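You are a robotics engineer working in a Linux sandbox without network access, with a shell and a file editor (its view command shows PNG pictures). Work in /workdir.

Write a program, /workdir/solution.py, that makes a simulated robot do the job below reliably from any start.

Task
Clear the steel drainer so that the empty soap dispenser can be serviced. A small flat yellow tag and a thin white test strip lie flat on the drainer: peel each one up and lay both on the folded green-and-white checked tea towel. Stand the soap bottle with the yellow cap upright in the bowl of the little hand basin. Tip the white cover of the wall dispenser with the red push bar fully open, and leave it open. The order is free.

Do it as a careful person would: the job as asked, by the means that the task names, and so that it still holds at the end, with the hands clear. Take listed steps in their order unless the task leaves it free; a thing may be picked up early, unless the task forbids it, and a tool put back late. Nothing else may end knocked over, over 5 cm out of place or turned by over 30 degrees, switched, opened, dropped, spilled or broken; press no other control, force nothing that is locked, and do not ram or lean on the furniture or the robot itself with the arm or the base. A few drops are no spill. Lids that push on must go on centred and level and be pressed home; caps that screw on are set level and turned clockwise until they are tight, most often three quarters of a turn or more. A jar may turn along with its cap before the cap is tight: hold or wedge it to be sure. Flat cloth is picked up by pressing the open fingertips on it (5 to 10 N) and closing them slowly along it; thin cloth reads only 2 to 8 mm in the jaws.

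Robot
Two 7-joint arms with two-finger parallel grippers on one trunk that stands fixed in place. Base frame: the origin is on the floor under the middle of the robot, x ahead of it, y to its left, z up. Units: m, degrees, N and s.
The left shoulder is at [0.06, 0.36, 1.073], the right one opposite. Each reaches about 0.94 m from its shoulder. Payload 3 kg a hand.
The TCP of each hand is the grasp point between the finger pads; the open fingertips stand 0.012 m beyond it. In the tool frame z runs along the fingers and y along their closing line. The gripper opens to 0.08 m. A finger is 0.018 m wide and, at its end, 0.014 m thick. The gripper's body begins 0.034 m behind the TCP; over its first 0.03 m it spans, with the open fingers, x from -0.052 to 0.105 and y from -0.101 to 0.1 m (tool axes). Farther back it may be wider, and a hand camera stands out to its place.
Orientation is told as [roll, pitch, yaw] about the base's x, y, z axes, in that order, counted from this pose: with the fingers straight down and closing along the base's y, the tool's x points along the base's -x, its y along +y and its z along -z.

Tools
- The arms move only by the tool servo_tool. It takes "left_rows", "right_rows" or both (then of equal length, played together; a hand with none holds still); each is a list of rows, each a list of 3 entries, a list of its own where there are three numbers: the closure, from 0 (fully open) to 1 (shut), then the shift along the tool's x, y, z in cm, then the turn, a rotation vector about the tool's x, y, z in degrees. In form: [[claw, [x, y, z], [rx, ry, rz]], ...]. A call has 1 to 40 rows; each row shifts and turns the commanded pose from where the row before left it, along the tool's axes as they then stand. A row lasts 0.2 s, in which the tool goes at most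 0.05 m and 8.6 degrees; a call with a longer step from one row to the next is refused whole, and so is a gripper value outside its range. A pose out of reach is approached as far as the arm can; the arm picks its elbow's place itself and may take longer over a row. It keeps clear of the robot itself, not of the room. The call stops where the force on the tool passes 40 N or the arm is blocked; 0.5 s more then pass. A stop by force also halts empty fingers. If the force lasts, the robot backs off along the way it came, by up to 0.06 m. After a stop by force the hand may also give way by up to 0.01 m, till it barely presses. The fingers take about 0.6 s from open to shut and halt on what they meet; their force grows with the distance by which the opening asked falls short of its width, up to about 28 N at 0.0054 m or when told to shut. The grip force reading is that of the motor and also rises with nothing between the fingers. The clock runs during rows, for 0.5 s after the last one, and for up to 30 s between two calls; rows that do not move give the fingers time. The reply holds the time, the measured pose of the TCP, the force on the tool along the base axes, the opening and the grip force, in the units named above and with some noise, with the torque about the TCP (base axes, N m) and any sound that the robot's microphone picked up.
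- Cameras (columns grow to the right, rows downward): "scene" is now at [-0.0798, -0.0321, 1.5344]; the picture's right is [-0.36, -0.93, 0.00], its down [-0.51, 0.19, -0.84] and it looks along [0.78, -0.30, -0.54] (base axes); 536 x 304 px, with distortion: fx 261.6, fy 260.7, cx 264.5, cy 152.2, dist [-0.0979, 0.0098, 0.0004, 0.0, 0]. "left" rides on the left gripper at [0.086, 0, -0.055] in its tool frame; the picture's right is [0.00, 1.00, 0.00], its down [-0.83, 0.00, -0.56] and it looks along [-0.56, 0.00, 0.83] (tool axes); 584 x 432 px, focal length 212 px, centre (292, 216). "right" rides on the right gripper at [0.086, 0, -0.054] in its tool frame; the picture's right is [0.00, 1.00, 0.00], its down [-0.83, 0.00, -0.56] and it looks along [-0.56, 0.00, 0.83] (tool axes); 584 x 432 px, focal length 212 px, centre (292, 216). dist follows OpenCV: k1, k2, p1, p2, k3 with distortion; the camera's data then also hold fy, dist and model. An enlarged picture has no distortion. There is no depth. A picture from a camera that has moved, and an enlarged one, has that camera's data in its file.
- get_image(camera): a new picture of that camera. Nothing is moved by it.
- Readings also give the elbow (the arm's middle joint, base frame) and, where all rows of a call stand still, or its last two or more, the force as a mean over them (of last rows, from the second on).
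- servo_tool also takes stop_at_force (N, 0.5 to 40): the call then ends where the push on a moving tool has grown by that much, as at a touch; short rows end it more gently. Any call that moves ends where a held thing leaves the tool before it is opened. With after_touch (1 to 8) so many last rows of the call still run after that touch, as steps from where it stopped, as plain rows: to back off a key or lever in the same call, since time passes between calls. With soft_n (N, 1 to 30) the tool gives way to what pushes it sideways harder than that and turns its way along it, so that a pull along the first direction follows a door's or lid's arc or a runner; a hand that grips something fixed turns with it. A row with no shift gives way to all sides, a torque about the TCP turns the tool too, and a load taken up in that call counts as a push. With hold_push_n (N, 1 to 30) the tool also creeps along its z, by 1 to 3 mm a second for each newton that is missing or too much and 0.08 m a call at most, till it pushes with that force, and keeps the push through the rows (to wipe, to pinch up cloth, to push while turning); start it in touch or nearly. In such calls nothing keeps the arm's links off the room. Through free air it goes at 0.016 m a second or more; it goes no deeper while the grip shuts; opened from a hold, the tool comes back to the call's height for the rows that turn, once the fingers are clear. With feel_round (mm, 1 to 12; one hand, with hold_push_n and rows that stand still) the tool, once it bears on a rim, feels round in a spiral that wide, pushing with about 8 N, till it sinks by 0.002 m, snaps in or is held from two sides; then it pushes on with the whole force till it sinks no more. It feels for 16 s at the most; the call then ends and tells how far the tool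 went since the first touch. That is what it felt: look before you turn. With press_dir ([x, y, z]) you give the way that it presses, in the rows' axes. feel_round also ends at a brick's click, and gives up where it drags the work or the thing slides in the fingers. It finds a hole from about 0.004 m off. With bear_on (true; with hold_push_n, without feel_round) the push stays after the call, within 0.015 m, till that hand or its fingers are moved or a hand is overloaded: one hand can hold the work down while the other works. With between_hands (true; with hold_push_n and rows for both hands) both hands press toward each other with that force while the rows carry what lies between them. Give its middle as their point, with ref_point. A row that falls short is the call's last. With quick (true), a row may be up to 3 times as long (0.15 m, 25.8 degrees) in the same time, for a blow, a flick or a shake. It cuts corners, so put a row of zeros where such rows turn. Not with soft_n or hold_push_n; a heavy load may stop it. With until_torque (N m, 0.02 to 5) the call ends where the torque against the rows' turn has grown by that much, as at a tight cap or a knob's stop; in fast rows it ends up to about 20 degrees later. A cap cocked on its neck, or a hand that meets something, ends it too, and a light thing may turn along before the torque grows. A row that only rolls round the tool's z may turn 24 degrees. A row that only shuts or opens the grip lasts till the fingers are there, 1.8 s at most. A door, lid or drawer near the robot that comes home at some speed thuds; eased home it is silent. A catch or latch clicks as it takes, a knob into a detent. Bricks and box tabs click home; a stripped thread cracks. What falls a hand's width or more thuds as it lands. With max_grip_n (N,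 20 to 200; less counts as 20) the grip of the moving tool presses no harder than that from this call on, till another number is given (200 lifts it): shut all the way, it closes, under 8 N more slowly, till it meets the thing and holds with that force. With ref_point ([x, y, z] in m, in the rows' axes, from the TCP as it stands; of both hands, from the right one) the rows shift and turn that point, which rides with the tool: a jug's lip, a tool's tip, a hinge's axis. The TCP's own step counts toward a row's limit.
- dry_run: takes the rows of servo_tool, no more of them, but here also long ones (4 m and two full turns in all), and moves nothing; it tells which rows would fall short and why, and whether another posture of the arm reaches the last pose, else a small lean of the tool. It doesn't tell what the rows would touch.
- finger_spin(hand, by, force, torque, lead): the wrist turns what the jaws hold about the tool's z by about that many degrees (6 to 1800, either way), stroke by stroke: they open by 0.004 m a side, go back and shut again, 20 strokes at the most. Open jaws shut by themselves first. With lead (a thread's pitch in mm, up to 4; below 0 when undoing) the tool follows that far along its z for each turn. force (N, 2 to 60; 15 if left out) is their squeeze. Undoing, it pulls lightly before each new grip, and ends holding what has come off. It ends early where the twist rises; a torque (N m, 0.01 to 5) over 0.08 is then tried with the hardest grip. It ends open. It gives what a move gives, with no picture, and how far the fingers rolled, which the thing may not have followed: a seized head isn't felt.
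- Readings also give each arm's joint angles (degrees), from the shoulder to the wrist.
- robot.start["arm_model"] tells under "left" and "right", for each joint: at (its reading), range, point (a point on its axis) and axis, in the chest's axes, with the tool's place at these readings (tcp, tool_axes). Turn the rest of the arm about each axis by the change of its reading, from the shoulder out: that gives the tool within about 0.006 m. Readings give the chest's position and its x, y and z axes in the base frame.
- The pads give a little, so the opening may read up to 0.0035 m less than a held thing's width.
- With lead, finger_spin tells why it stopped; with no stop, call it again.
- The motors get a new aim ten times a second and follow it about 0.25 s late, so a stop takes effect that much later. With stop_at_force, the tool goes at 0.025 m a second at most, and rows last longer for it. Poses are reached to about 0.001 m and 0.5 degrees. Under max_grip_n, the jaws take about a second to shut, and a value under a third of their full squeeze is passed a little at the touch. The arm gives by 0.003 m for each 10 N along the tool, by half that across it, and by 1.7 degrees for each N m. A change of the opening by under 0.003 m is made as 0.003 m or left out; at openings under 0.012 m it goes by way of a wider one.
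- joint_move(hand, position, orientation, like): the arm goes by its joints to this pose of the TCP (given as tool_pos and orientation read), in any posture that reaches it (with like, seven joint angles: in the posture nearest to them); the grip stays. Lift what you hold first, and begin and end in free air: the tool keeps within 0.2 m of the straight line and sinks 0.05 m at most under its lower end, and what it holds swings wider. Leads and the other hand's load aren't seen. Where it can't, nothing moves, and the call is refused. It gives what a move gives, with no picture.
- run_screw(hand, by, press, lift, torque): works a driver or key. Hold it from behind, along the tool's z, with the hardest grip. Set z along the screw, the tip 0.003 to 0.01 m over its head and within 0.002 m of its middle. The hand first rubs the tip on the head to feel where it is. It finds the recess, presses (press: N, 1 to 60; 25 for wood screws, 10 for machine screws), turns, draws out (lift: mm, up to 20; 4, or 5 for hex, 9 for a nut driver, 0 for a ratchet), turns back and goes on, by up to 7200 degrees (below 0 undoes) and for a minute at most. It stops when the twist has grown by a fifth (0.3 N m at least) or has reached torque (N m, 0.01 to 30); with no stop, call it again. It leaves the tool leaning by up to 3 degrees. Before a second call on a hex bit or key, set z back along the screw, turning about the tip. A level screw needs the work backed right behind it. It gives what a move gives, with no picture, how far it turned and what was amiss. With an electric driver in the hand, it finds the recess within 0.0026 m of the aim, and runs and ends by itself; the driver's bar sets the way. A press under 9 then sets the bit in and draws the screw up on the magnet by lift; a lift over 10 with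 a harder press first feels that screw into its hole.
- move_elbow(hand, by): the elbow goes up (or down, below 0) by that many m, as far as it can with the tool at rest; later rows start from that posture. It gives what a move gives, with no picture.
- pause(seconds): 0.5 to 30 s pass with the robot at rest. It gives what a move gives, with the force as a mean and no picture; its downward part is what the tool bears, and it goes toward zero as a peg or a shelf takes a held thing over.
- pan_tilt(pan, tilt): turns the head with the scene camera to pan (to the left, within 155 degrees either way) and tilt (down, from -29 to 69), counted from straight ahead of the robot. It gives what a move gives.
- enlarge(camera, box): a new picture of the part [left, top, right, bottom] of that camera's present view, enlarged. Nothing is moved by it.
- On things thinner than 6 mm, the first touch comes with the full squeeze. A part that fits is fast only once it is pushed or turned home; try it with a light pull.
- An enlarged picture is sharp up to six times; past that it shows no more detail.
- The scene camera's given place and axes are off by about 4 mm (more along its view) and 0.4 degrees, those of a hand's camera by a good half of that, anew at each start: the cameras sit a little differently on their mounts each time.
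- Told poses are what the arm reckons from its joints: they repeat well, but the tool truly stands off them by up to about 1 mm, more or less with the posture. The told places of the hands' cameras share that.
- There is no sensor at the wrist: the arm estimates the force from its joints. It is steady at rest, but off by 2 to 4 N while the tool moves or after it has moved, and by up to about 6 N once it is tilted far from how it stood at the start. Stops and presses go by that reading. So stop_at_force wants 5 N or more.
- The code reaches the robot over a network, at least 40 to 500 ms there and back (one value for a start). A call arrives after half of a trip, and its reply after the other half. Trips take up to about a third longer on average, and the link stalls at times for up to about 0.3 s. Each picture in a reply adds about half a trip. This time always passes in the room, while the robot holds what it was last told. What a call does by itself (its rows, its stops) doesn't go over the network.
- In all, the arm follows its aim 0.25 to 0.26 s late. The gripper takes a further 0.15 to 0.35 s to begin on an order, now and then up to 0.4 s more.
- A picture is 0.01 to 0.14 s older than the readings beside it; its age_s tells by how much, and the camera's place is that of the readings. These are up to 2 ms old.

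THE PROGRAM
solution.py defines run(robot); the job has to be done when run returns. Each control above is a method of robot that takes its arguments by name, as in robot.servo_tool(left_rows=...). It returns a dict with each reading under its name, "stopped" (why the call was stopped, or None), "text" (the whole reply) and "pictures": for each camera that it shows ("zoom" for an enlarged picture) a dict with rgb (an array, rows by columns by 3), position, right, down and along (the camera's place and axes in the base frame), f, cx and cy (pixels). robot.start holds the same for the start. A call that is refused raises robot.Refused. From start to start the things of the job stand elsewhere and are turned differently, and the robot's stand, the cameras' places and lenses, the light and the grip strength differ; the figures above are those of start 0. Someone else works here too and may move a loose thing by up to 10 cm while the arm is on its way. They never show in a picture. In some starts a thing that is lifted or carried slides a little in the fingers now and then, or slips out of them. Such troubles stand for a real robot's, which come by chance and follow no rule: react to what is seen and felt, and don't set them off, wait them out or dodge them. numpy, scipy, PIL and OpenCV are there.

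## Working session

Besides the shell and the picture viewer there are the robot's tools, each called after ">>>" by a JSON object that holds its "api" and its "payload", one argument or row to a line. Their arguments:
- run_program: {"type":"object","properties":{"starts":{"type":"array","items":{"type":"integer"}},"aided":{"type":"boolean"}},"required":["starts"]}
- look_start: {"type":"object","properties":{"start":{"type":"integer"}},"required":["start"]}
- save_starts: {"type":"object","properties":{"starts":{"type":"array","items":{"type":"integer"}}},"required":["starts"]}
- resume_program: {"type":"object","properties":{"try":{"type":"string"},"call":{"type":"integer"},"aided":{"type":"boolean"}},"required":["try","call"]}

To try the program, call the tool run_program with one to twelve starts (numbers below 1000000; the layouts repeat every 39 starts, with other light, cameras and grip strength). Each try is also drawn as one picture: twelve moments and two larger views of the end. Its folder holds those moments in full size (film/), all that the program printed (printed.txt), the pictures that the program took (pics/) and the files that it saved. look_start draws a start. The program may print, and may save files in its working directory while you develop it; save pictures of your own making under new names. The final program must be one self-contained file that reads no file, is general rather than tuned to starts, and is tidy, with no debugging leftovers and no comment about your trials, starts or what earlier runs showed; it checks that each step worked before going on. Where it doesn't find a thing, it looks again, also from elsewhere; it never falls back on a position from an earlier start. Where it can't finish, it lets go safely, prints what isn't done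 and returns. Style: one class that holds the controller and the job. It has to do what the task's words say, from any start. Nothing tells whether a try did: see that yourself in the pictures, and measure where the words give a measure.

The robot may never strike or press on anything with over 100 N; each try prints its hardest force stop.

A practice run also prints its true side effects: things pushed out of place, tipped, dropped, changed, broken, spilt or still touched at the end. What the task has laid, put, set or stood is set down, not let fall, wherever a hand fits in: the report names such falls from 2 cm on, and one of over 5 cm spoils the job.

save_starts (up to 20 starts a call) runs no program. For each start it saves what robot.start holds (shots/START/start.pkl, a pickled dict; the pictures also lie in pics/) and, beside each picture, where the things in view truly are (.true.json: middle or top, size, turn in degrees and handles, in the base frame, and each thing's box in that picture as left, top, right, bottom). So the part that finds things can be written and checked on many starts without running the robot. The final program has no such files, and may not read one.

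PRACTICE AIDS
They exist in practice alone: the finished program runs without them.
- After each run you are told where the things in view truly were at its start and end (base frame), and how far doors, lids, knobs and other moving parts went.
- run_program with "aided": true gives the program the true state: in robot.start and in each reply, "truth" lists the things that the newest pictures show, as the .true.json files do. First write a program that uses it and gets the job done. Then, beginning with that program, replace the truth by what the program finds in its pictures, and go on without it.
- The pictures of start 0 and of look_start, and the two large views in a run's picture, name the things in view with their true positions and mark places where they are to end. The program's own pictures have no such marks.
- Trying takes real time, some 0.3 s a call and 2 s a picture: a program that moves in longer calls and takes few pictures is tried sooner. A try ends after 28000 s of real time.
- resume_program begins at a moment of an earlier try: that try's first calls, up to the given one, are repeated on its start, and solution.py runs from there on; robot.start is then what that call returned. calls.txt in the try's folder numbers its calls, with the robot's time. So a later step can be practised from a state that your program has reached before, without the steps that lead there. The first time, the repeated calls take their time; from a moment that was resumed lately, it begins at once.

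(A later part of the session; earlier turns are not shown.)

```bash
cd /workdir/dev; cat ../solution.py | sed -n 1065,1600p
```

```text
    def choose_rests(self):
        """Finds postures in which the arms leave the work free and in the head's sight."""
        work = np.array([*product(np.linspace(*DRAINER[:2], 5), np.linspace(*DRAINER[2:], 5), [DRAINER_Z]),
                         *product(BASIN[:2], BASIN[2:], [DRAINER_Z]),
                         *[self.hook(angle) for angle in np.linspace(0, FULLY_OPEN, 4)]])
        q = np.radians([(swing, tilt, 0, bend, 0, min(180 - tilt - bend, 140), -30)
                        for swing, tilt, bend in product(range(-135, 16, 15), range(-60, 31, 15), range(60, 141, 15))])
        for hand in HANDS:
            wrist = self.balls(hand, q)[:, FIRST_WRIST_BALL:, None, :2]
            apart = np.linalg.norm(wrist - work[:, :2], axis=-1).min((1, 2))
            cost = (self.blocked(hand, q, work).sum(-1) + 100 * np.clip(0.08 - self.clearance(hand, q), 0, None)
                    + 10 * np.clip(0.2 - apart, 0, None) + 0.6 * np.linalg.norm(q - np.radians(READY), axis=1)
                    + 2 * np.clip(-np.radians(35) - q[:, 1], 0, None))
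            self.rest[hand] = q[np.argmin(cost)]

    def park(self, hand):
        if hand in self.busy:
            self.travel(hand, self.rest[hand])
            self.busy.remove(hand)

    def take_up(self, plan, what):
        """Brings the hand of a plan to the beginning of its way."""
        if plan is None:
            raise Trouble(f"neither arm can {what}")
        hand, self.begun = plan["hand"], plan["way"][0]
        self.park(HANDS[hand == "left"])
        self.busy.add(hand)
        self.travel(hand, plan["q"])
        self.set_gap(hand, plan["gap"])
        return hand

    def approach(self, name, planner):
        """Brings a hand close over a thing, till its camera twice finds it in one place; gives the plan."""
        for _ in range(4):
            plan = planner()
            hand = self.take_up(plan, f"take the {name}")
            planned, last = self.things[name], None
            for _ in range(4):
                seen = self.refind(self.snap(hand), name)
                if name in FLAT and self.hemmed_in(name):
                    self.cramped.add(name)
                    raise Trouble(f"the {name} cannot be pinched where it lies")
                grasp = carried(plan["way"][1], planned, seen)
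                if steps(grasp, plan["way"][1], 0.03, 0.25) > 1:
                    break
                if last is not None and steps(grasp, last, 0.006, 0.07) == 1:
                    self.glide(hand, [raised(grasp, 0.022)], 0.02)
                    return dict(plan, way=[grasp, raised(grasp, CARRY), *plan["way"][3:]])
                self.glide(hand, [raised(grasp, 0.045)], 0.02)
                last = grasp
            self.glide(hand, plan["way"][:1])
            self.refind(self.snap(hand), name)
        del self.things[name]
        raise Trouble(f"the {name} does not stay in place")

    def touch_down(self, hand, pose):
        """Lowers the tool gently to a touch, feeling twice if that comes early; gives its height, or None."""
        def height():
            return self.pose(hand)[0][2] - pose[0][2]

        self.servo(hand, [raised(pose, 0.005)], 0.003, stop_at_force=5)
        before = height()
        while self.servo(hand, [raised(pose, -0.008)], 0.0008, stop_at_force=5):
            if height() < 0.003 or before - height() < 0.002:
                return height()
            before = height()
        return None

    def carry(self, hand, name, width, way):
        """Moves a held thing along a way, the top-heavy bottle slowly, and checks that it is still held."""
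        self.servo(hand, way, *((0.02, 0.08) if name in FLAT else (0.008, 0.04)))
        if not -0.005 < self.opening(hand) - width < 0.004:
            raise Trouble(f"the {name} is not in the fingers")
        if steps(self.pose(hand), way[-1], 0.008, 0.06) > 1:
            raise Trouble(f"the {hand} hand fell short with the {name}")

    def let_go(self, hand):
        """Sets down whatever the hand holds, and draws the hand out of the work."""
        self.call("pause", seconds=1)
        held = self.opening(hand)
        if self.gap[hand] == 0 and held > 0.0005:
            self.servo(hand, [raised(self.pose(hand), -0.2)], 0.005, stop_at_force=5)
            self.set_gap(hand, min(held + 0.014, FULL_GAP))
            if held < 0.006:        # a thing held by its faces stands on edge now, and is tipped flat
                p, R = self.pose(hand)
                self.servo(hand, [(p + 0.03 * R[:, 1] + 0.01 * UP, R)], 0.005, stop_at_force=8)
        p, R = self.pose(hand)
        lowest = (self.balls(hand, self.joints(hand))[:, 2] - BALLS[:, 4])[FIRST_WRIST_BALL:].min()
        if R[0, 2] > 0.8 and p[0] > -0.3 and abs(p[1]) < 0.05:
            self.servo(hand, [(np.append(-0.33 if "cover" in self.boxes else min(p[0], -0.22), p[1:]), R)], 0.01)
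        elif lowest < OVER_DRAINER[-1]:
            self.servo(hand, [raised((p, R), OVER_DRAINER[-1] + 0.006 - lowest)], 0.02)

    # ------------------------------------------------------------------ the bottle

    def plan_bottle(self):
        bottle, options = self.things["bottle"], []
        level = bottle.at[2] + CARRY
        stops = [np.array([x, y, level]) for x, y in BASIN_APPROACH]
        for hand, yaw, lean, swing, aside in product(HANDS, np.radians(range(0, 360, 20)), LEANS,
                                                     np.radians([0, -35, -70, 35]), (-0.025, -0.055, 0.005)):
            height = SIZES["bottle"][2] - CAP_HEIGHT + tips_below(lean)
            grasp = bottle.at + height * UP, downward(yaw, lean)
            spot = Thing(BASIN_FLOOR + [0, aside, 0], bottle.yaw + swing)
            place = carried(grasp, bottle, spot)
            way = [raised(grasp, 0.06, 0.03), grasp, raised(grasp, CARRY),
                   *[(stop + height * UP, place[1]) for stop in stops], raised(place, level - BASIN_FLOOR[2]), place]
            cost = lean_cost(lean) + 0.2 * abs(swing + 0.4) + 8 * abs(aside + 0.025)
            options.append(dict(hand=hand, way=way, cost=cost, gap=0.07, spot=spot))
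        return self.choose(options, ["bottle"])

    def move_bottle(self):
        """Takes the bottle by its cap, carries it round the spout and lowers it till it stands."""
        plan = self.approach("bottle", self.plan_bottle)
        hand, (grasp, *over, place) = plan["hand"], plan["way"]
        if self.servo(hand, [grasp], 0.005, stop_at_force=8):
            raise Trouble("the fingers met something over the bottle")
        self.set_gap(hand, 0)
        del self.things["bottle"]
        self.carry(hand, "bottle", CAP_WIDTH, over[:1])
        self.carry(hand, "bottle", CAP_WIDTH, [*over[1:], raised(place, 0.03)])
        height = self.touch_down(hand, place)
        if height is None or height > 0.016:
            raise Trouble("the bottle did not meet the floor of the basin")
        self.set_gap(hand, 0.06)
        self.glide(hand, [over[-1]])
        view, self.things["bottle"] = self.snap(hand), plan["spot"]
        self.glide(hand, [over[-2]])
        self.refind(view, "bottle")

    @staticmethod
    def tipping(grasp, fallen, count):
        """The poses in which a hand raises the fallen bottle over its bottom edge, till it hangs upright."""
        pivot = fallen.at - SIZES[FALLEN][0] / 2 * heading(fallen.yaw)
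        shares = np.linspace(0, 1, count + 1)[1:]
        turns = turn(2, fallen.yaw) @ turn(1, -np.pi / 2 * shares) @ turn(2, -fallen.yaw)
        return [(pivot + R @ (grasp[0] - pivot) + 0.008 * share ** 2 * UP, R @ grasp[1])
                for share, R in zip(shares, turns)]

    def plan_fallen(self):
        fallen, options = self.things[FALLEN], []
        for hand, flip, slant in product(HANDS, (False, True), np.radians([45, 55, 35, 25, 15, 5])):
            along = SIZES[FALLEN][0] / 2 - CAP_HEIGHT + tips_below(np.pi / 2 - slant)
            grasp = (fallen.at + along * heading(fallen.yaw) + (LOOKS[FALLEN].height + 0.007) * UP,
                     downward(fallen.yaw, -slant) @ turn(2, np.pi * flip))
            arc = self.tipping(grasp, fallen, 3)
            way = [raised(grasp, 0.15), grasp, *arc, raised(arc[-1], 0.07, 0.03)]
            options.append(dict(hand=hand, way=way, cost=abs(slant - np.pi / 4), gap=0.046))
        return self.choose(options, ["bottle"])

    def right_bottle(self):
        """Takes the fallen bottle by its cap and stands it up again."""
        plan = self.plan_fallen()
        hand = self.take_up(plan, "take the fallen bottle")
        grasp, fallen = plan["way"][1], self.things[FALLEN]
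        self.glide(hand, [raised(grasp, 0.06)], 0.02)
        if self.servo(hand, [grasp], 0.005, stop_at_force=8):
            raise Trouble("the fingers met something over the fallen bottle")
        self.set_gap(hand, 0)
        self.carry(hand, "bottle", CAP_WIDTH, [self.pose(hand)])
        arc = self.tipping(grasp, fallen, 15)
        self.carry(hand, "bottle", CAP_WIDTH, arc)
        if self.touch_down(hand, raised(arc[-1], -0.008)) is None:
            raise Trouble("the bottle did not meet the drainer")
        self.set_gap(hand, 0.06)
        self.glide(hand, plan["way"][-1:], 0.01)

    # ------------------------------------------------------------------ the tag and the strip

    def on_towel(self, name):
        """Whether a flat thing lies well on the towel, and the strip not across the tag."""
        if name not in self.things or "towel" not in self.things:
            return False
        thing = self.things[name]
        edge = outline(thing, *SIZES[name][:2])
        if name == "strip" and self.on_towel("tag"):
            if outside(edge, self.things["tag"], *SIZES["tag"][:2]).min() < -0.006:
                return False
        return self.off_towel(thing.at) < -0.012 and self.off_towel(edge).max() < OVERHANG[name] + 0.013

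    def room_for(self, points, name):
        """How far points on the drainer are from its rims and from the other things on it."""
        x, y = points[..., 0], points[..., 1]
        room = np.minimum.reduce([x - DRAINER[0], DRAINER[1] - x, y - DRAINER[2], DRAINER[3] - y])
        for other, thing in self.things.items():
            if other != name and not (other == "towel" and towel_high(self.things[name])):
                room = np.minimum(room, outside(points, thing, *SIZES[other][:2]))
        return room.min(-1)

    def pinches(self, name, thing):
        """The best places along a flat thing for the fingers: shift, room round the fingers, cost."""
        length, width, _ = SIZES[name]
        shifts = np.array([0, -0.15, 0.15, -0.3, 0.3]) * length
        places = Thing(thing.at + shifts[:, None] * heading(thing.yaw), thing.yaw)
        room = self.room_for(fingerprints(places, width + 0.016), name)
        cost = 15 * np.abs(shifts) + 100 * np.clip(0.012 - room, 0, None)
        return [(shifts[k], room[k], cost[k]) for k in np.argsort(cost)[:3] if room[k] > 0]

    def hemmed_in(self, name):
        """Whether a flat thing is known to lie where it cannot be pinched."""
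        thing = self.things.get(name)
        if name in self.cramped or thing is None:
            return name in self.cramped
        return self.leans(name, thing) or not self.pinches(name, thing)

    def spots(self, name, hand, shift):
        """Places on the towel for a flat thing that is held so far along it, with their costs."""
        towel, (length, width, _) = self.things["towel"], SIZES[name]
        other = "strip" if name == "tag" else "tag"
        along, across = np.array(list(product(np.linspace(-0.03, 0.03, 7), np.linspace(-0.048, 0.048, 25)))).T
        for yaw in towel.yaw + np.radians(range(0, 360, 15)):
            at = towel.at + SIZES["towel"][2] * UP + np.stack([along, across, 0 * along], -1) @ turn(2, yaw).T
            held = at + shift * heading(yaw)
            edge = outline(Thing(at, yaw), length, width)
            over = self.off_towel(edge).max(-1)
            cost = (50 * np.clip(over + (0.014 if name == "tag" else 0.004), 0, None) + 3 * np.hypot(along, across)
                    + 4 * np.clip(np.linalg.norm(held - self.shoulder(hand), axis=-1) - 0.75, 0, None))
            cost[over > OVERHANG[name]] = np.inf
            if self.on_towel(other):
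                points = np.concatenate([edge, fingerprints(Thing(held, yaw), width + 0.01)], -2)
                apart = outside(points, self.things[other], *SIZES[other][:2]).min(-1)
                cost += np.where(apart > 0.004, 60 * np.clip(0.012 - apart, 0, None), np.inf)
            else:
                cost += 80 * np.clip(0.016 + width / 2 - np.abs(across), 0, None)
            for half in (across < 0, across >= 0):
                k = np.argmin(np.where(half, cost, np.inf))
                if half[k] and cost[k] < np.inf:
                    yield Thing(at[k], yaw), cost[k]

    def ways_to_towel(self, grasp, thing, spots):
        """The ways on from a lifted flat thing to spots on the towel, each with its spot and cost."""
        for spot, cost in spots:
            place = carried(grasp, thing, spot)
            way = [raised(place, DRAINER_Z + CARRY - TOWEL_Z), place, raised(place, 0.04, 0.06)]
            yield way, spot, cost + 0.15 * abs(wrap(spot.yaw - thing.yaw))

    def plan_flat(self, name):
        thing, options = self.things[name], []
        for hand, (shift, _, pinch_cost) in product(HANDS, self.pinches(name, thing)):
            spots = list(self.spots(name, hand, shift))
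            for flip, lean in product((0, np.pi), LEANS):
                at = thing.at + shift * heading(thing.yaw) + tips_below(lean) * UP
                grasp = at, downward(thing.yaw + flip, lean)
                start = [raised(grasp, 0.07, 0.03), grasp, raised(grasp, CARRY)]
                options += [dict(hand=hand, way=start + way, gap=SIZES[name][1] + 0.016, shift=shift,
                                 cost=cost + pinch_cost + lean_cost(lean))
                            for way, _, cost in self.ways_to_towel(grasp, thing, spots)]
        return self.choose(options)

    def move_flat(self, name):
        """Pinches a flat thing by its edges, with the fingertips on the steel, and lays it on the towel."""
        for _ in range(3):
            if self.hemmed_in(name):
                self.slide(name)
        plan = self.approach(name, lambda: self.plan_flat(name))
        hand, (grasp, lifted, *onward), width = plan["hand"], plan["way"], SIZES[name][1]
        height = self.touch_down(hand, grasp)
        if height is None or height > 0.005:
            self.cramped.add(name)
            raise Trouble(f"the fingers did not get down beside the {name}")
        self.set_gap(hand, 0)
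        thing = self.things.pop(name)
        self.carry(hand, name, width, [lifted])
        for _ in range(4):
            self.carry(hand, name, width, onward[:1])
            planned = self.things["towel"]
            towel = self.refind(self.snap(hand), "towel")
            spots = self.spots(name, hand, plan["shift"])
            best = self.choose([dict(hand=hand, way=[self.pose(hand), *way], spot=spot,
                                     cost=cost + steps(way[0], onward[0], 0.01, 0.1) / 20)
                                for way, spot, cost in self.ways_to_towel(grasp, thing, spots)], from_here=True)
            if best is None:
                raise Trouble(f"the {hand} hand cannot bring the {name} to the towel")
            onward = best["way"][1:]
            if np.linalg.norm(towel.at - planned.at) < 0.025:
                break
        self.carry(hand, name, width, onward[:1])
        height = self.touch_down(hand, onward[1])
        if height is None:
            raise Trouble(f"the {name} did not meet the towel")
        self.set_gap(hand, width + 0.01)
        self.servo(hand, [raised(self.pose(hand), 0.02), onward[2]], 0.02)
        self.things[name] = best["spot"]
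        self.refind(self.snap(hand), "towel")

    def holds(self, name):
        """Where the fingers can take hold of a flat thing to draw it: their place, their opening, the cost.

        They press on its face. A leaning tag they hold near its foot, and by two edges if there is room.
        """
        thing, (length, width, thickness) = self.things[name], SIZES[name]
        face, holds = thing.at, []
        if self.leans(name, thing):
            for (yaw, along, across), share in product(
                    ((thing.yaw, length, width), (thing.yaw + np.pi / 2, width, length)), (-0.4, -0.25, 0.25, 0.4)):
                place, gap = Thing(thing.at + share * along * heading(yaw), yaw), min(across + 0.016, FULL_GAP)
                face = max(face, place.at, key=self.off_towel)
                room = self.room_for(fingerprints(place, gap), name)
                if room > 0.004:
                    holds.append((place, gap, abs(share) + 100 * max(0.012 - room, 0)))
        return holds + [(Thing(face + thickness * UP, thing.yaw + yaw), 0, 3) for yaw in (0, np.pi / 2)]

    def plan_slide(self, name):
        thing, options = self.things[name], []
        for (place, gap, cost), shift in product(self.holds(name), SLIDE * heading(np.radians(range(0, 360, 30)))):
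            points = np.vstack([fingerprints(place, gap), fingerprints(thing, SIZES[name][1] + 0.016),
                                outline(thing, *SIZES[name][:2])])
            cost += 60 * max(0.04 - self.room_for(points + shift, name), 0)
            for hand, flip, lean in product(HANDS, (0, np.pi), LEANS):
                hold = place.at + tips_below(lean) * UP, downward(place.yaw + flip, lean)
                drawn = hold[0] + shift, hold[1]
                options.append(dict(hand=hand, way=[raised(hold, 0.07, 0.03), hold, drawn, raised(drawn, 0.07, 0.03)],
                                    gap=gap, cost=cost + lean_cost(lean)))
        return self.choose(options)

    def slide(self, name):
        """Draws a flat thing to where it lies level and has room for a pinch."""
        for _ in range(4):
            plan, planned = self.plan_slide(name), self.things[name]
            hand = self.take_up(plan, f"slide the {name}")
            seen = self.refind(self.snap(hand), name)
            if not self.hemmed_in(name):
                return
            _, hold, drawn, clear = (carried(pose, planned, seen) for pose in plan["way"])
            if steps(hold, plan["way"][1], 0.006, 0.1) == 1:
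                break
        else:
            raise Trouble(f"the {name} does not stay in place")
        self.cramped.discard(name)
        self.glide(hand, [raised(hold, 0.05), raised(hold, 0.03)], 0.02)
        height, gap = self.touch_down(hand, hold), plan["gap"]
        if gap and height is not None and height > 0.005:       # there is no room beside it after all
            self.glide(hand, [raised(hold, 0.035)], 0.01)
            self.set_gap(hand, 0)
            height, gap = self.touch_down(hand, hold), 0
        if height is None:
            raise Trouble(f"the fingers did not meet the {name}")
        if gap:
            self.set_gap(hand, gap - 0.02)
            self.servo(hand, [raised(drawn, 0.002)], 0.004, stop_at_force=15)
            self.set_gap(hand, gap)
        else:
            self.servo(hand, [raised(drawn, height)], 0.002,
                       hold_push_n=6, press_dir=(-hold[1][2]).tolist(), stop_at_force=15)
        self.glide(hand, [raised(self.pose(hand), 0.02), clear])
        self.refind(self.snap(hand), name)

    # ------------------------------------------------------------------ the cover

    @staticmethod
    def hook(angle):
        """Where the TCP of level fingers is that bear the cover by its bar, at this opening."""
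        return HINGE + turn(1, angle) @ (BAR_EDGE - HINGE) - [0.004 * np.sin(angle), 0, FINGER_HALF_WIDTH]

    def cover_way(self, R, count):
        """In under the bar, up along its arc and out again."""
        under = self.hook(self.cover) - (0.014 + 0.02 * np.sin(self.cover)) * UP
        arc = [self.hook(angle) for angle in np.linspace(self.cover, FULLY_OPEN, count)]
        return [(p, R) for p in (under - [0.13, 0, 0], under, *arc, arc[-1] - [0.09, 0, 0])]

    def plan_cover(self):
        options = []
        for hand, yaw, rise, roll in product(HANDS, np.radians([0, -12, 12, -24, 24]), np.radians([0, 8]),
                                             np.radians([0, -15, 15])):
            R = downward(yaw, np.pi / 2 + rise) @ turn(2, np.pi + roll)
            options.append(dict(hand=hand, way=self.cover_way(R, 4), cost=2 * (abs(yaw) + rise + abs(roll)), gap=0))
        return self.choose(options, ["soap dispenser", "cover"])

    def open_cover(self):
        """Lifts the cover on the shut fingers, from under its bar, till it meets its stop."""
        plan = self.plan_cover()
        hand = self.take_up(plan, STEPS["cover"])
        self.refine_room(hand)
        before, under, *arc, _ = self.cover_way(plan["way"][0][1], 18)
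        self.glide(hand, [before, raised(under, 0, 0.05)])
        if self.servo(hand, [under], 0.005, stop_at_force=8):
            raise Trouble("the fingers met something under the cover")
        self.boxes["cover"] = OPEN_COVER
        if self.servo(hand, arc[:-1], 0.008):
            raise Trouble("the cover is stuck")
        self.servo(hand, [arc[-1], (self.hook(FULLY_OPEN + 0.05), arc[-1][1])], 0.002, stop_at_force=6)
        p, R = self.pose(hand)
        self.servo(hand, [(p - [0.025, 0, 0.001], R)], 0.003)
        self.glide(hand, [(p - [0.09, 0, 0], R)], 0.02)
        self.read_cover(self.snap(hand))

    # ------------------------------------------------------------------ the job

    def work(self, name):
        """Does one step of the job, after a search for what the head did not find for it."""
        if name == "cover":
            self.open_cover()
            return
        for needed in ("towel", name) if name in FLAT else (name,):
            if needed not in self.things:
                self.search(needed)
        if name == "bottle" and (self.tries[name] > 1 or FALLEN in self.things):
            seen = self.things.get(FALLEN) or self.things[name]
            self.look_down(name, seen.at)       # from afar, a fallen bottle may pass for a standing one
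        if name not in self.undone():
            return
        if name in FLAT:
            self.move_flat(name)
        elif FALLEN in self.things:
            self.right_bottle()
        else:
            self.move_bottle()

    def undone(self):
        """The steps that the latest pictures do not show as done."""
        bottle = self.things.get("bottle")
        done = {"bottle": bottle is not None and bottle.at[2] < BASIN_FLOOR[2] + 0.01,
                "tag": self.on_towel("tag"), "strip": self.on_towel("strip"),
                "cover": self.cover > FULLY_OPEN - np.radians(5)}
        return [name for name in STEPS if not done[name]]

    def attempt(self, step, *arguments):
        """Tries a step; after trouble it frees the hands, so that the step can be tried again."""
        self.begun = None
        try:
            step(*arguments)
            return True
        except (Trouble, self.robot.Refused) as trouble:
            print(f"Trouble: {trouble}.")
            self.spoilt += [self.begun] if self.begun else []
            for hand in self.busy:
                self.let_go(hand)
            return False

    def run(self):
        try:
            self.calibrate_hands()
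            self.find_room()
            self.choose_rests()
            for _ in range(3):
                if self.attempt(self.check_room):
                    break
            while True:
                for hand in HANDS:
                    self.attempt(self.park, hand)
                self.attempt(self.survey)
                due = [name for name in self.undone() if self.tries[name] < TRIES]
                if not due:
                    break
                if tuple(due[:2]) == FLAT and self.hemmed_in("tag") and not self.hemmed_in("strip"):
                    due.remove("tag")       # it may be the strip that is in the way
                self.tries[due[0]] += 1
                self.attempt(self.work, due[0])
        except (Trouble, self.robot.Refused) as trouble:
            print(f"Giving up: {trouble}.")
        for name in self.undone():
            print(f"Not done: {STEPS[name]}.")
        if not self.undone():
            print("The job is done.")


def run(robot):
    Job(robot).run()
```

>>> {"api": "run_program", "payload": {
  "starts": [37,11]
}}

```text
start 37: the program ran to its end; ended at 308 s after 226 calls; force stops 0; side effects: none; picture: runs/074_start37/film.png
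truly, at the start (base frame, m): plastic code tag middle [0.473, -0.227, 0.913], turned -43.0 degrees; folded tea towel middle [0.957, -0.172, 0.92], turned -64.0 degrees; sanitiser test stick middle [0.67, 0.047, 0.914], turned -145.0 degrees; hand soap refill middle [0.652, -0.225, 0.984], turned 108.0 degrees; hand basin top [0.482, -0.675, 0.78], turned -135.0 degrees; hand soap dispenser cover middle [0.616, -0.698, 1.306], turned to 0.0 degrees (shut 0.0, open 85.0)
truly, at the end (base frame, m): plastic code tag middle [0.92, -0.15, 0.93], turned 24.0 degrees; folded tea towel middle [0.957, -0.172, 0.92], turned -64.0 degrees; sanitiser test stick middle [0.962, -0.196, 0.931], turned -156.0 degrees; hand soap refill middle [0.459, -0.69, 0.852], turned 66.0 degrees; hand soap dispenser cover middle [0.588, -0.67, 1.448], turned to 85.0 degrees (shut 0.0, open 85.0); hand soap push bar middle [0.498, -0.58, 1.475], slid to -0.0 (shut 0.0, open 0.012)
truly, parts that move: hand soap dispenser cover turns from 0 (shut) to 85 (open) degrees: 0 at the start, 0 to 85 on the way, 85 at the end; hand sanitiser dispenser cover turns from 0 (shut) to 85 (open) degrees: 0 at the start, 0 to 0 on the way, 0 at the end; hand sanitiser push bar slides from 0 (shut) to 12 (open) mm: -0 at the start, -0 to -0 on the way, -0 at the end; hand soap push bar slides from 0 (shut) to 12 (open) mm: -0 at the start, -0 to -0 on the way, -0 at the end; right door of the right wall cupboard slides from 0 (shut) to 380 (open) mm: 0 at the start, 0 to 0 on the way, 0 at the end
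Trouble: the tag is not in the fingers.
The job is done.

start 11: the program ran to its end; ended at 367 s after 207 calls; force stops 0; side effects: none; picture: runs/074_start11/film.png
truly, at the start (base frame, m): plastic code tag middle [0.38, 0.277, 0.913], turned 140.0 degrees; folded tea towel middle [0.324, 0.531, 0.92], turned 122.0 degrees; sanitiser test stick middle [0.269, 0.34, 0.914], turned -57.0 degrees; hand soap refill middle [0.614, 0.287, 0.984], turned 8.0 degrees; hand basin top [0.718, -0.137, 0.78], turned -90.0 degrees; hand soap dispenser cover middle [0.829, -0.058, 1.306], turned to 0.0 degrees (shut 0.0, open 85.0); hand sanitiser push bar middle [0.791, -0.236, 1.18], slid to -0.0 (shut 0.0, open 0.012); hand sanitiser dispenser cover middle [0.829, -0.236, 1.306], turned to 0.0 degrees (shut 0.0, open 85.0); hand soap push bar middle [0.791, -0.058, 1.18], slid to -0.0 (shut 0.0, open 0.012); upper linen drawer middle [0.573, -0.74, 1.074], slid to 0.0 (shut 0.0, open 0.336)
truly, at the end (base frame, m): plastic code tag middle [0.351, 0.567, 0.93], turned 136.0 degrees; folded tea towel middle [0.324, 0.531, 0.92], turned 121.0 degrees; sanitiser test stick middle [0.31, 0.523, 0.931], turned -30.0 degrees; hand soap refill middle [0.717, -0.161, 0.852], turned -64.0 degrees; hand soap dispenser cover middle [0.79, -0.058, 1.448], turned to 85.0 degrees (shut 0.0, open 85.0); upper linen drawer middle [0.573, -0.74, 1.074], slid to 0.0 (shut 0.0, open 0.336)
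truly, parts that move: hand soap dispenser cover turns from 0 (shut) to 85 (open) degrees: 0 at the start, 0 to 85 on the way, 85 at the end; hand sanitiser push bar slides from 0 (shut) to 12 (open) mm: -0 at the start, -0 to -0 on the way, -0 at the end; hand sanitiser dispenser cover turns from 0 (shut) to 85 (open) degrees: 0 at the start, 0 to 0 on the way, 0 at the end; hand soap push bar slides from 0 (shut) to 12 (open) mm: -0 at the start, -0 to -0 on the way, -0 at the end; upper linen drawer slides from 0 (shut) to 336 (open) mm: 0 at the start, 0 to 0 on the way, 0 at the end; sink tap spout turns from 0 (shut) to 88 (open) degrees: 0 at the start, 0 to 0 on the way, 0 at the end; valve plunger slides from 0 (shut) to 5 (open) mm: -0 at the start, -0 to -0 on the way, -0 at the end; sink tap lever turns from 0 (shut) to 30 (open) degrees: -0 at the start, -0 to -0 on the way, -0 at the end
The job is done.
```

View /workdir/runs/074_start37/film.png

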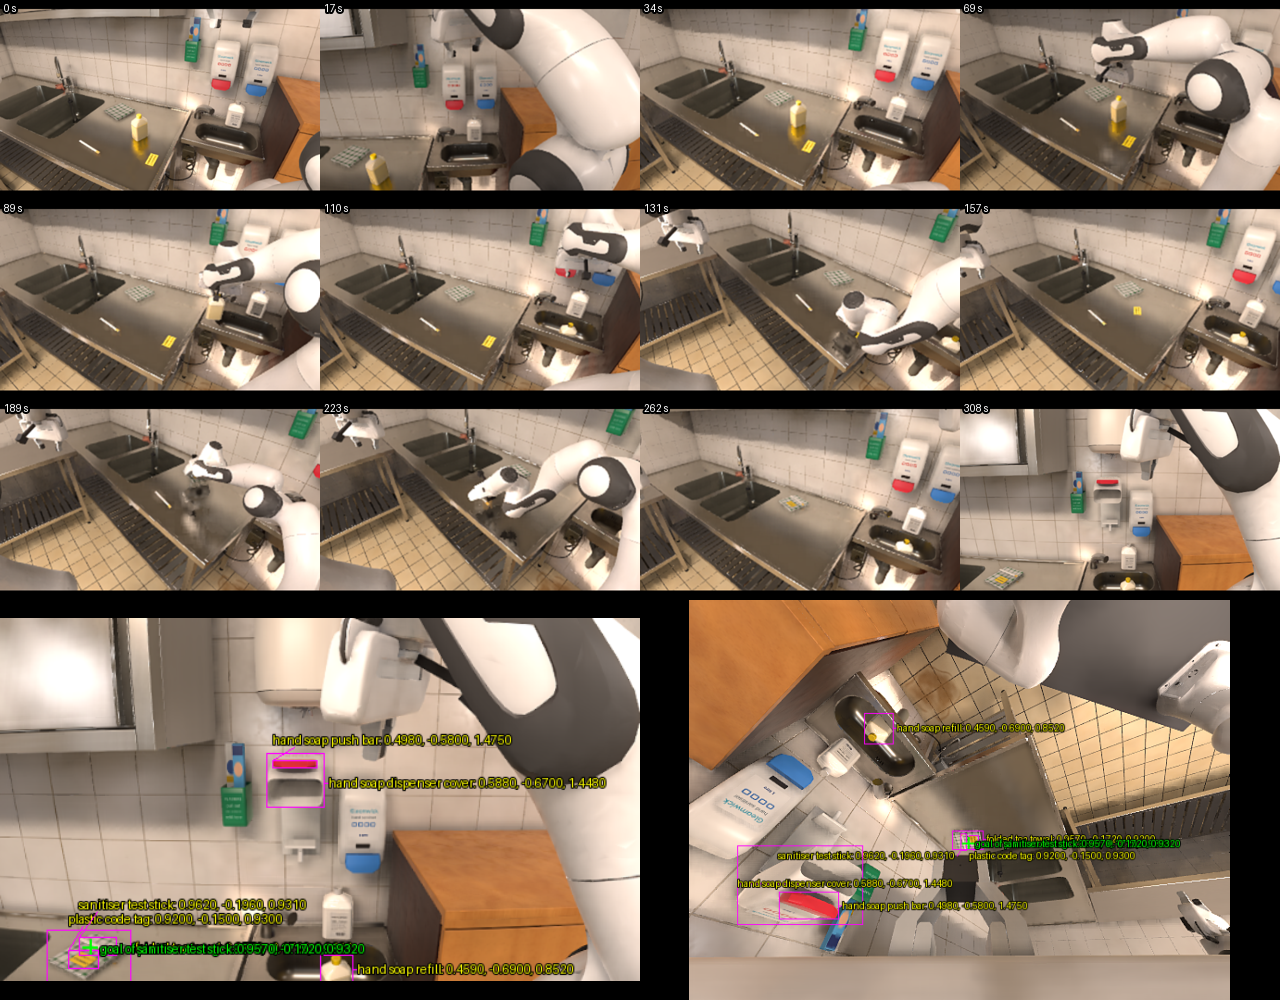

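```bash
cd /workdir/dev; mkdir -p v7; cp p1_head.py p1b_vision.py p2_motion.py p3_see.py p4_job.py p5_run.py v7/; cp ../solution.py final_v7.txt; python -m pyflakes ../solution.py; awk 'length>120' ../solution.py | wc -l; cat ends.py; head -50 ../runs/074_start37/calls.txt
```

```text
0
import sys,glob,cv2,numpy as np
rows=[]
for r in sorted(glob.glob('/workdir/runs/%s_*'%sys.argv[1])):
    z=sorted(glob.glob(r+'/pics/*_zoom.png'))[-5:]
    ims=[cv2.resize(cv2.imread(f),(190,150),interpolation=cv2.INTER_AREA) for f in (z[0],z[1],z[-1])]
    im=np.hstack(ims); cv2.putText(im,r.split('start')[1],(3,14),0,0.5,(0,255,255),2); rows.append(im)
while len(rows)%2: rows.append(0*rows[0])
cv2.imwrite('/workdir/view/e.png',np.vstack([np.hstack(rows[i:i+2]) for i in range(0,len(rows),2)]))
1 1.2 s pan_tilt
2 1.2 s enlarge
3 2.7 s pan_tilt
4 2.7 s enlarge
5 4.0 s joint_move
6 5.1 s joint_move
7 6.5 s joint_move
8 7.8 s joint_move
9 9.2 s joint_move
10 11.2 s joint_move
11 13.0 s servo_tool
12 13.0 s get_image
13 14.3 s joint_move
14 15.5 s joint_move
15 16.7 s joint_move
16 17.9 s joint_move
17 19.5 s pan_tilt
18 19.6 s enlarge
19 21.6 s pan_tilt
20 21.7 s enlarge
21 23.1 s pan_tilt
22 23.1 s enlarge
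23 24.4 s pan_tilt
24 24.4 s enlarge
25 25.7 s pan_tilt
26 25.7 s enlarge
27 27.2 s pan_tilt
28 27.2 s enlarge
29 28.4 s pan_tilt
30 28.5 s enlarge
31 30.2 s pan_tilt
32 30.2 s enlarge
33 31.5 s pan_tilt
34 31.6 s enlarge
35 32.8 s pan_tilt
36 32.9 s enlarge
37 34.2 s pan_tilt
38 34.2 s enlarge
39 39.0 s pan_tilt
40 39.1 s enlarge
41 40.6 s pan_tilt
42 40.6 s enlarge
43 42.1 s pan_tilt
44 42.2 s enlarge
45 43.5 s pan_tilt
46 43.6 s enlarge
47 45.3 s joint_move
48 46.8 s joint_move
49 48.1 s joint_move
50 49.4 s joint_move
python3.13: No module named pyflakes
```

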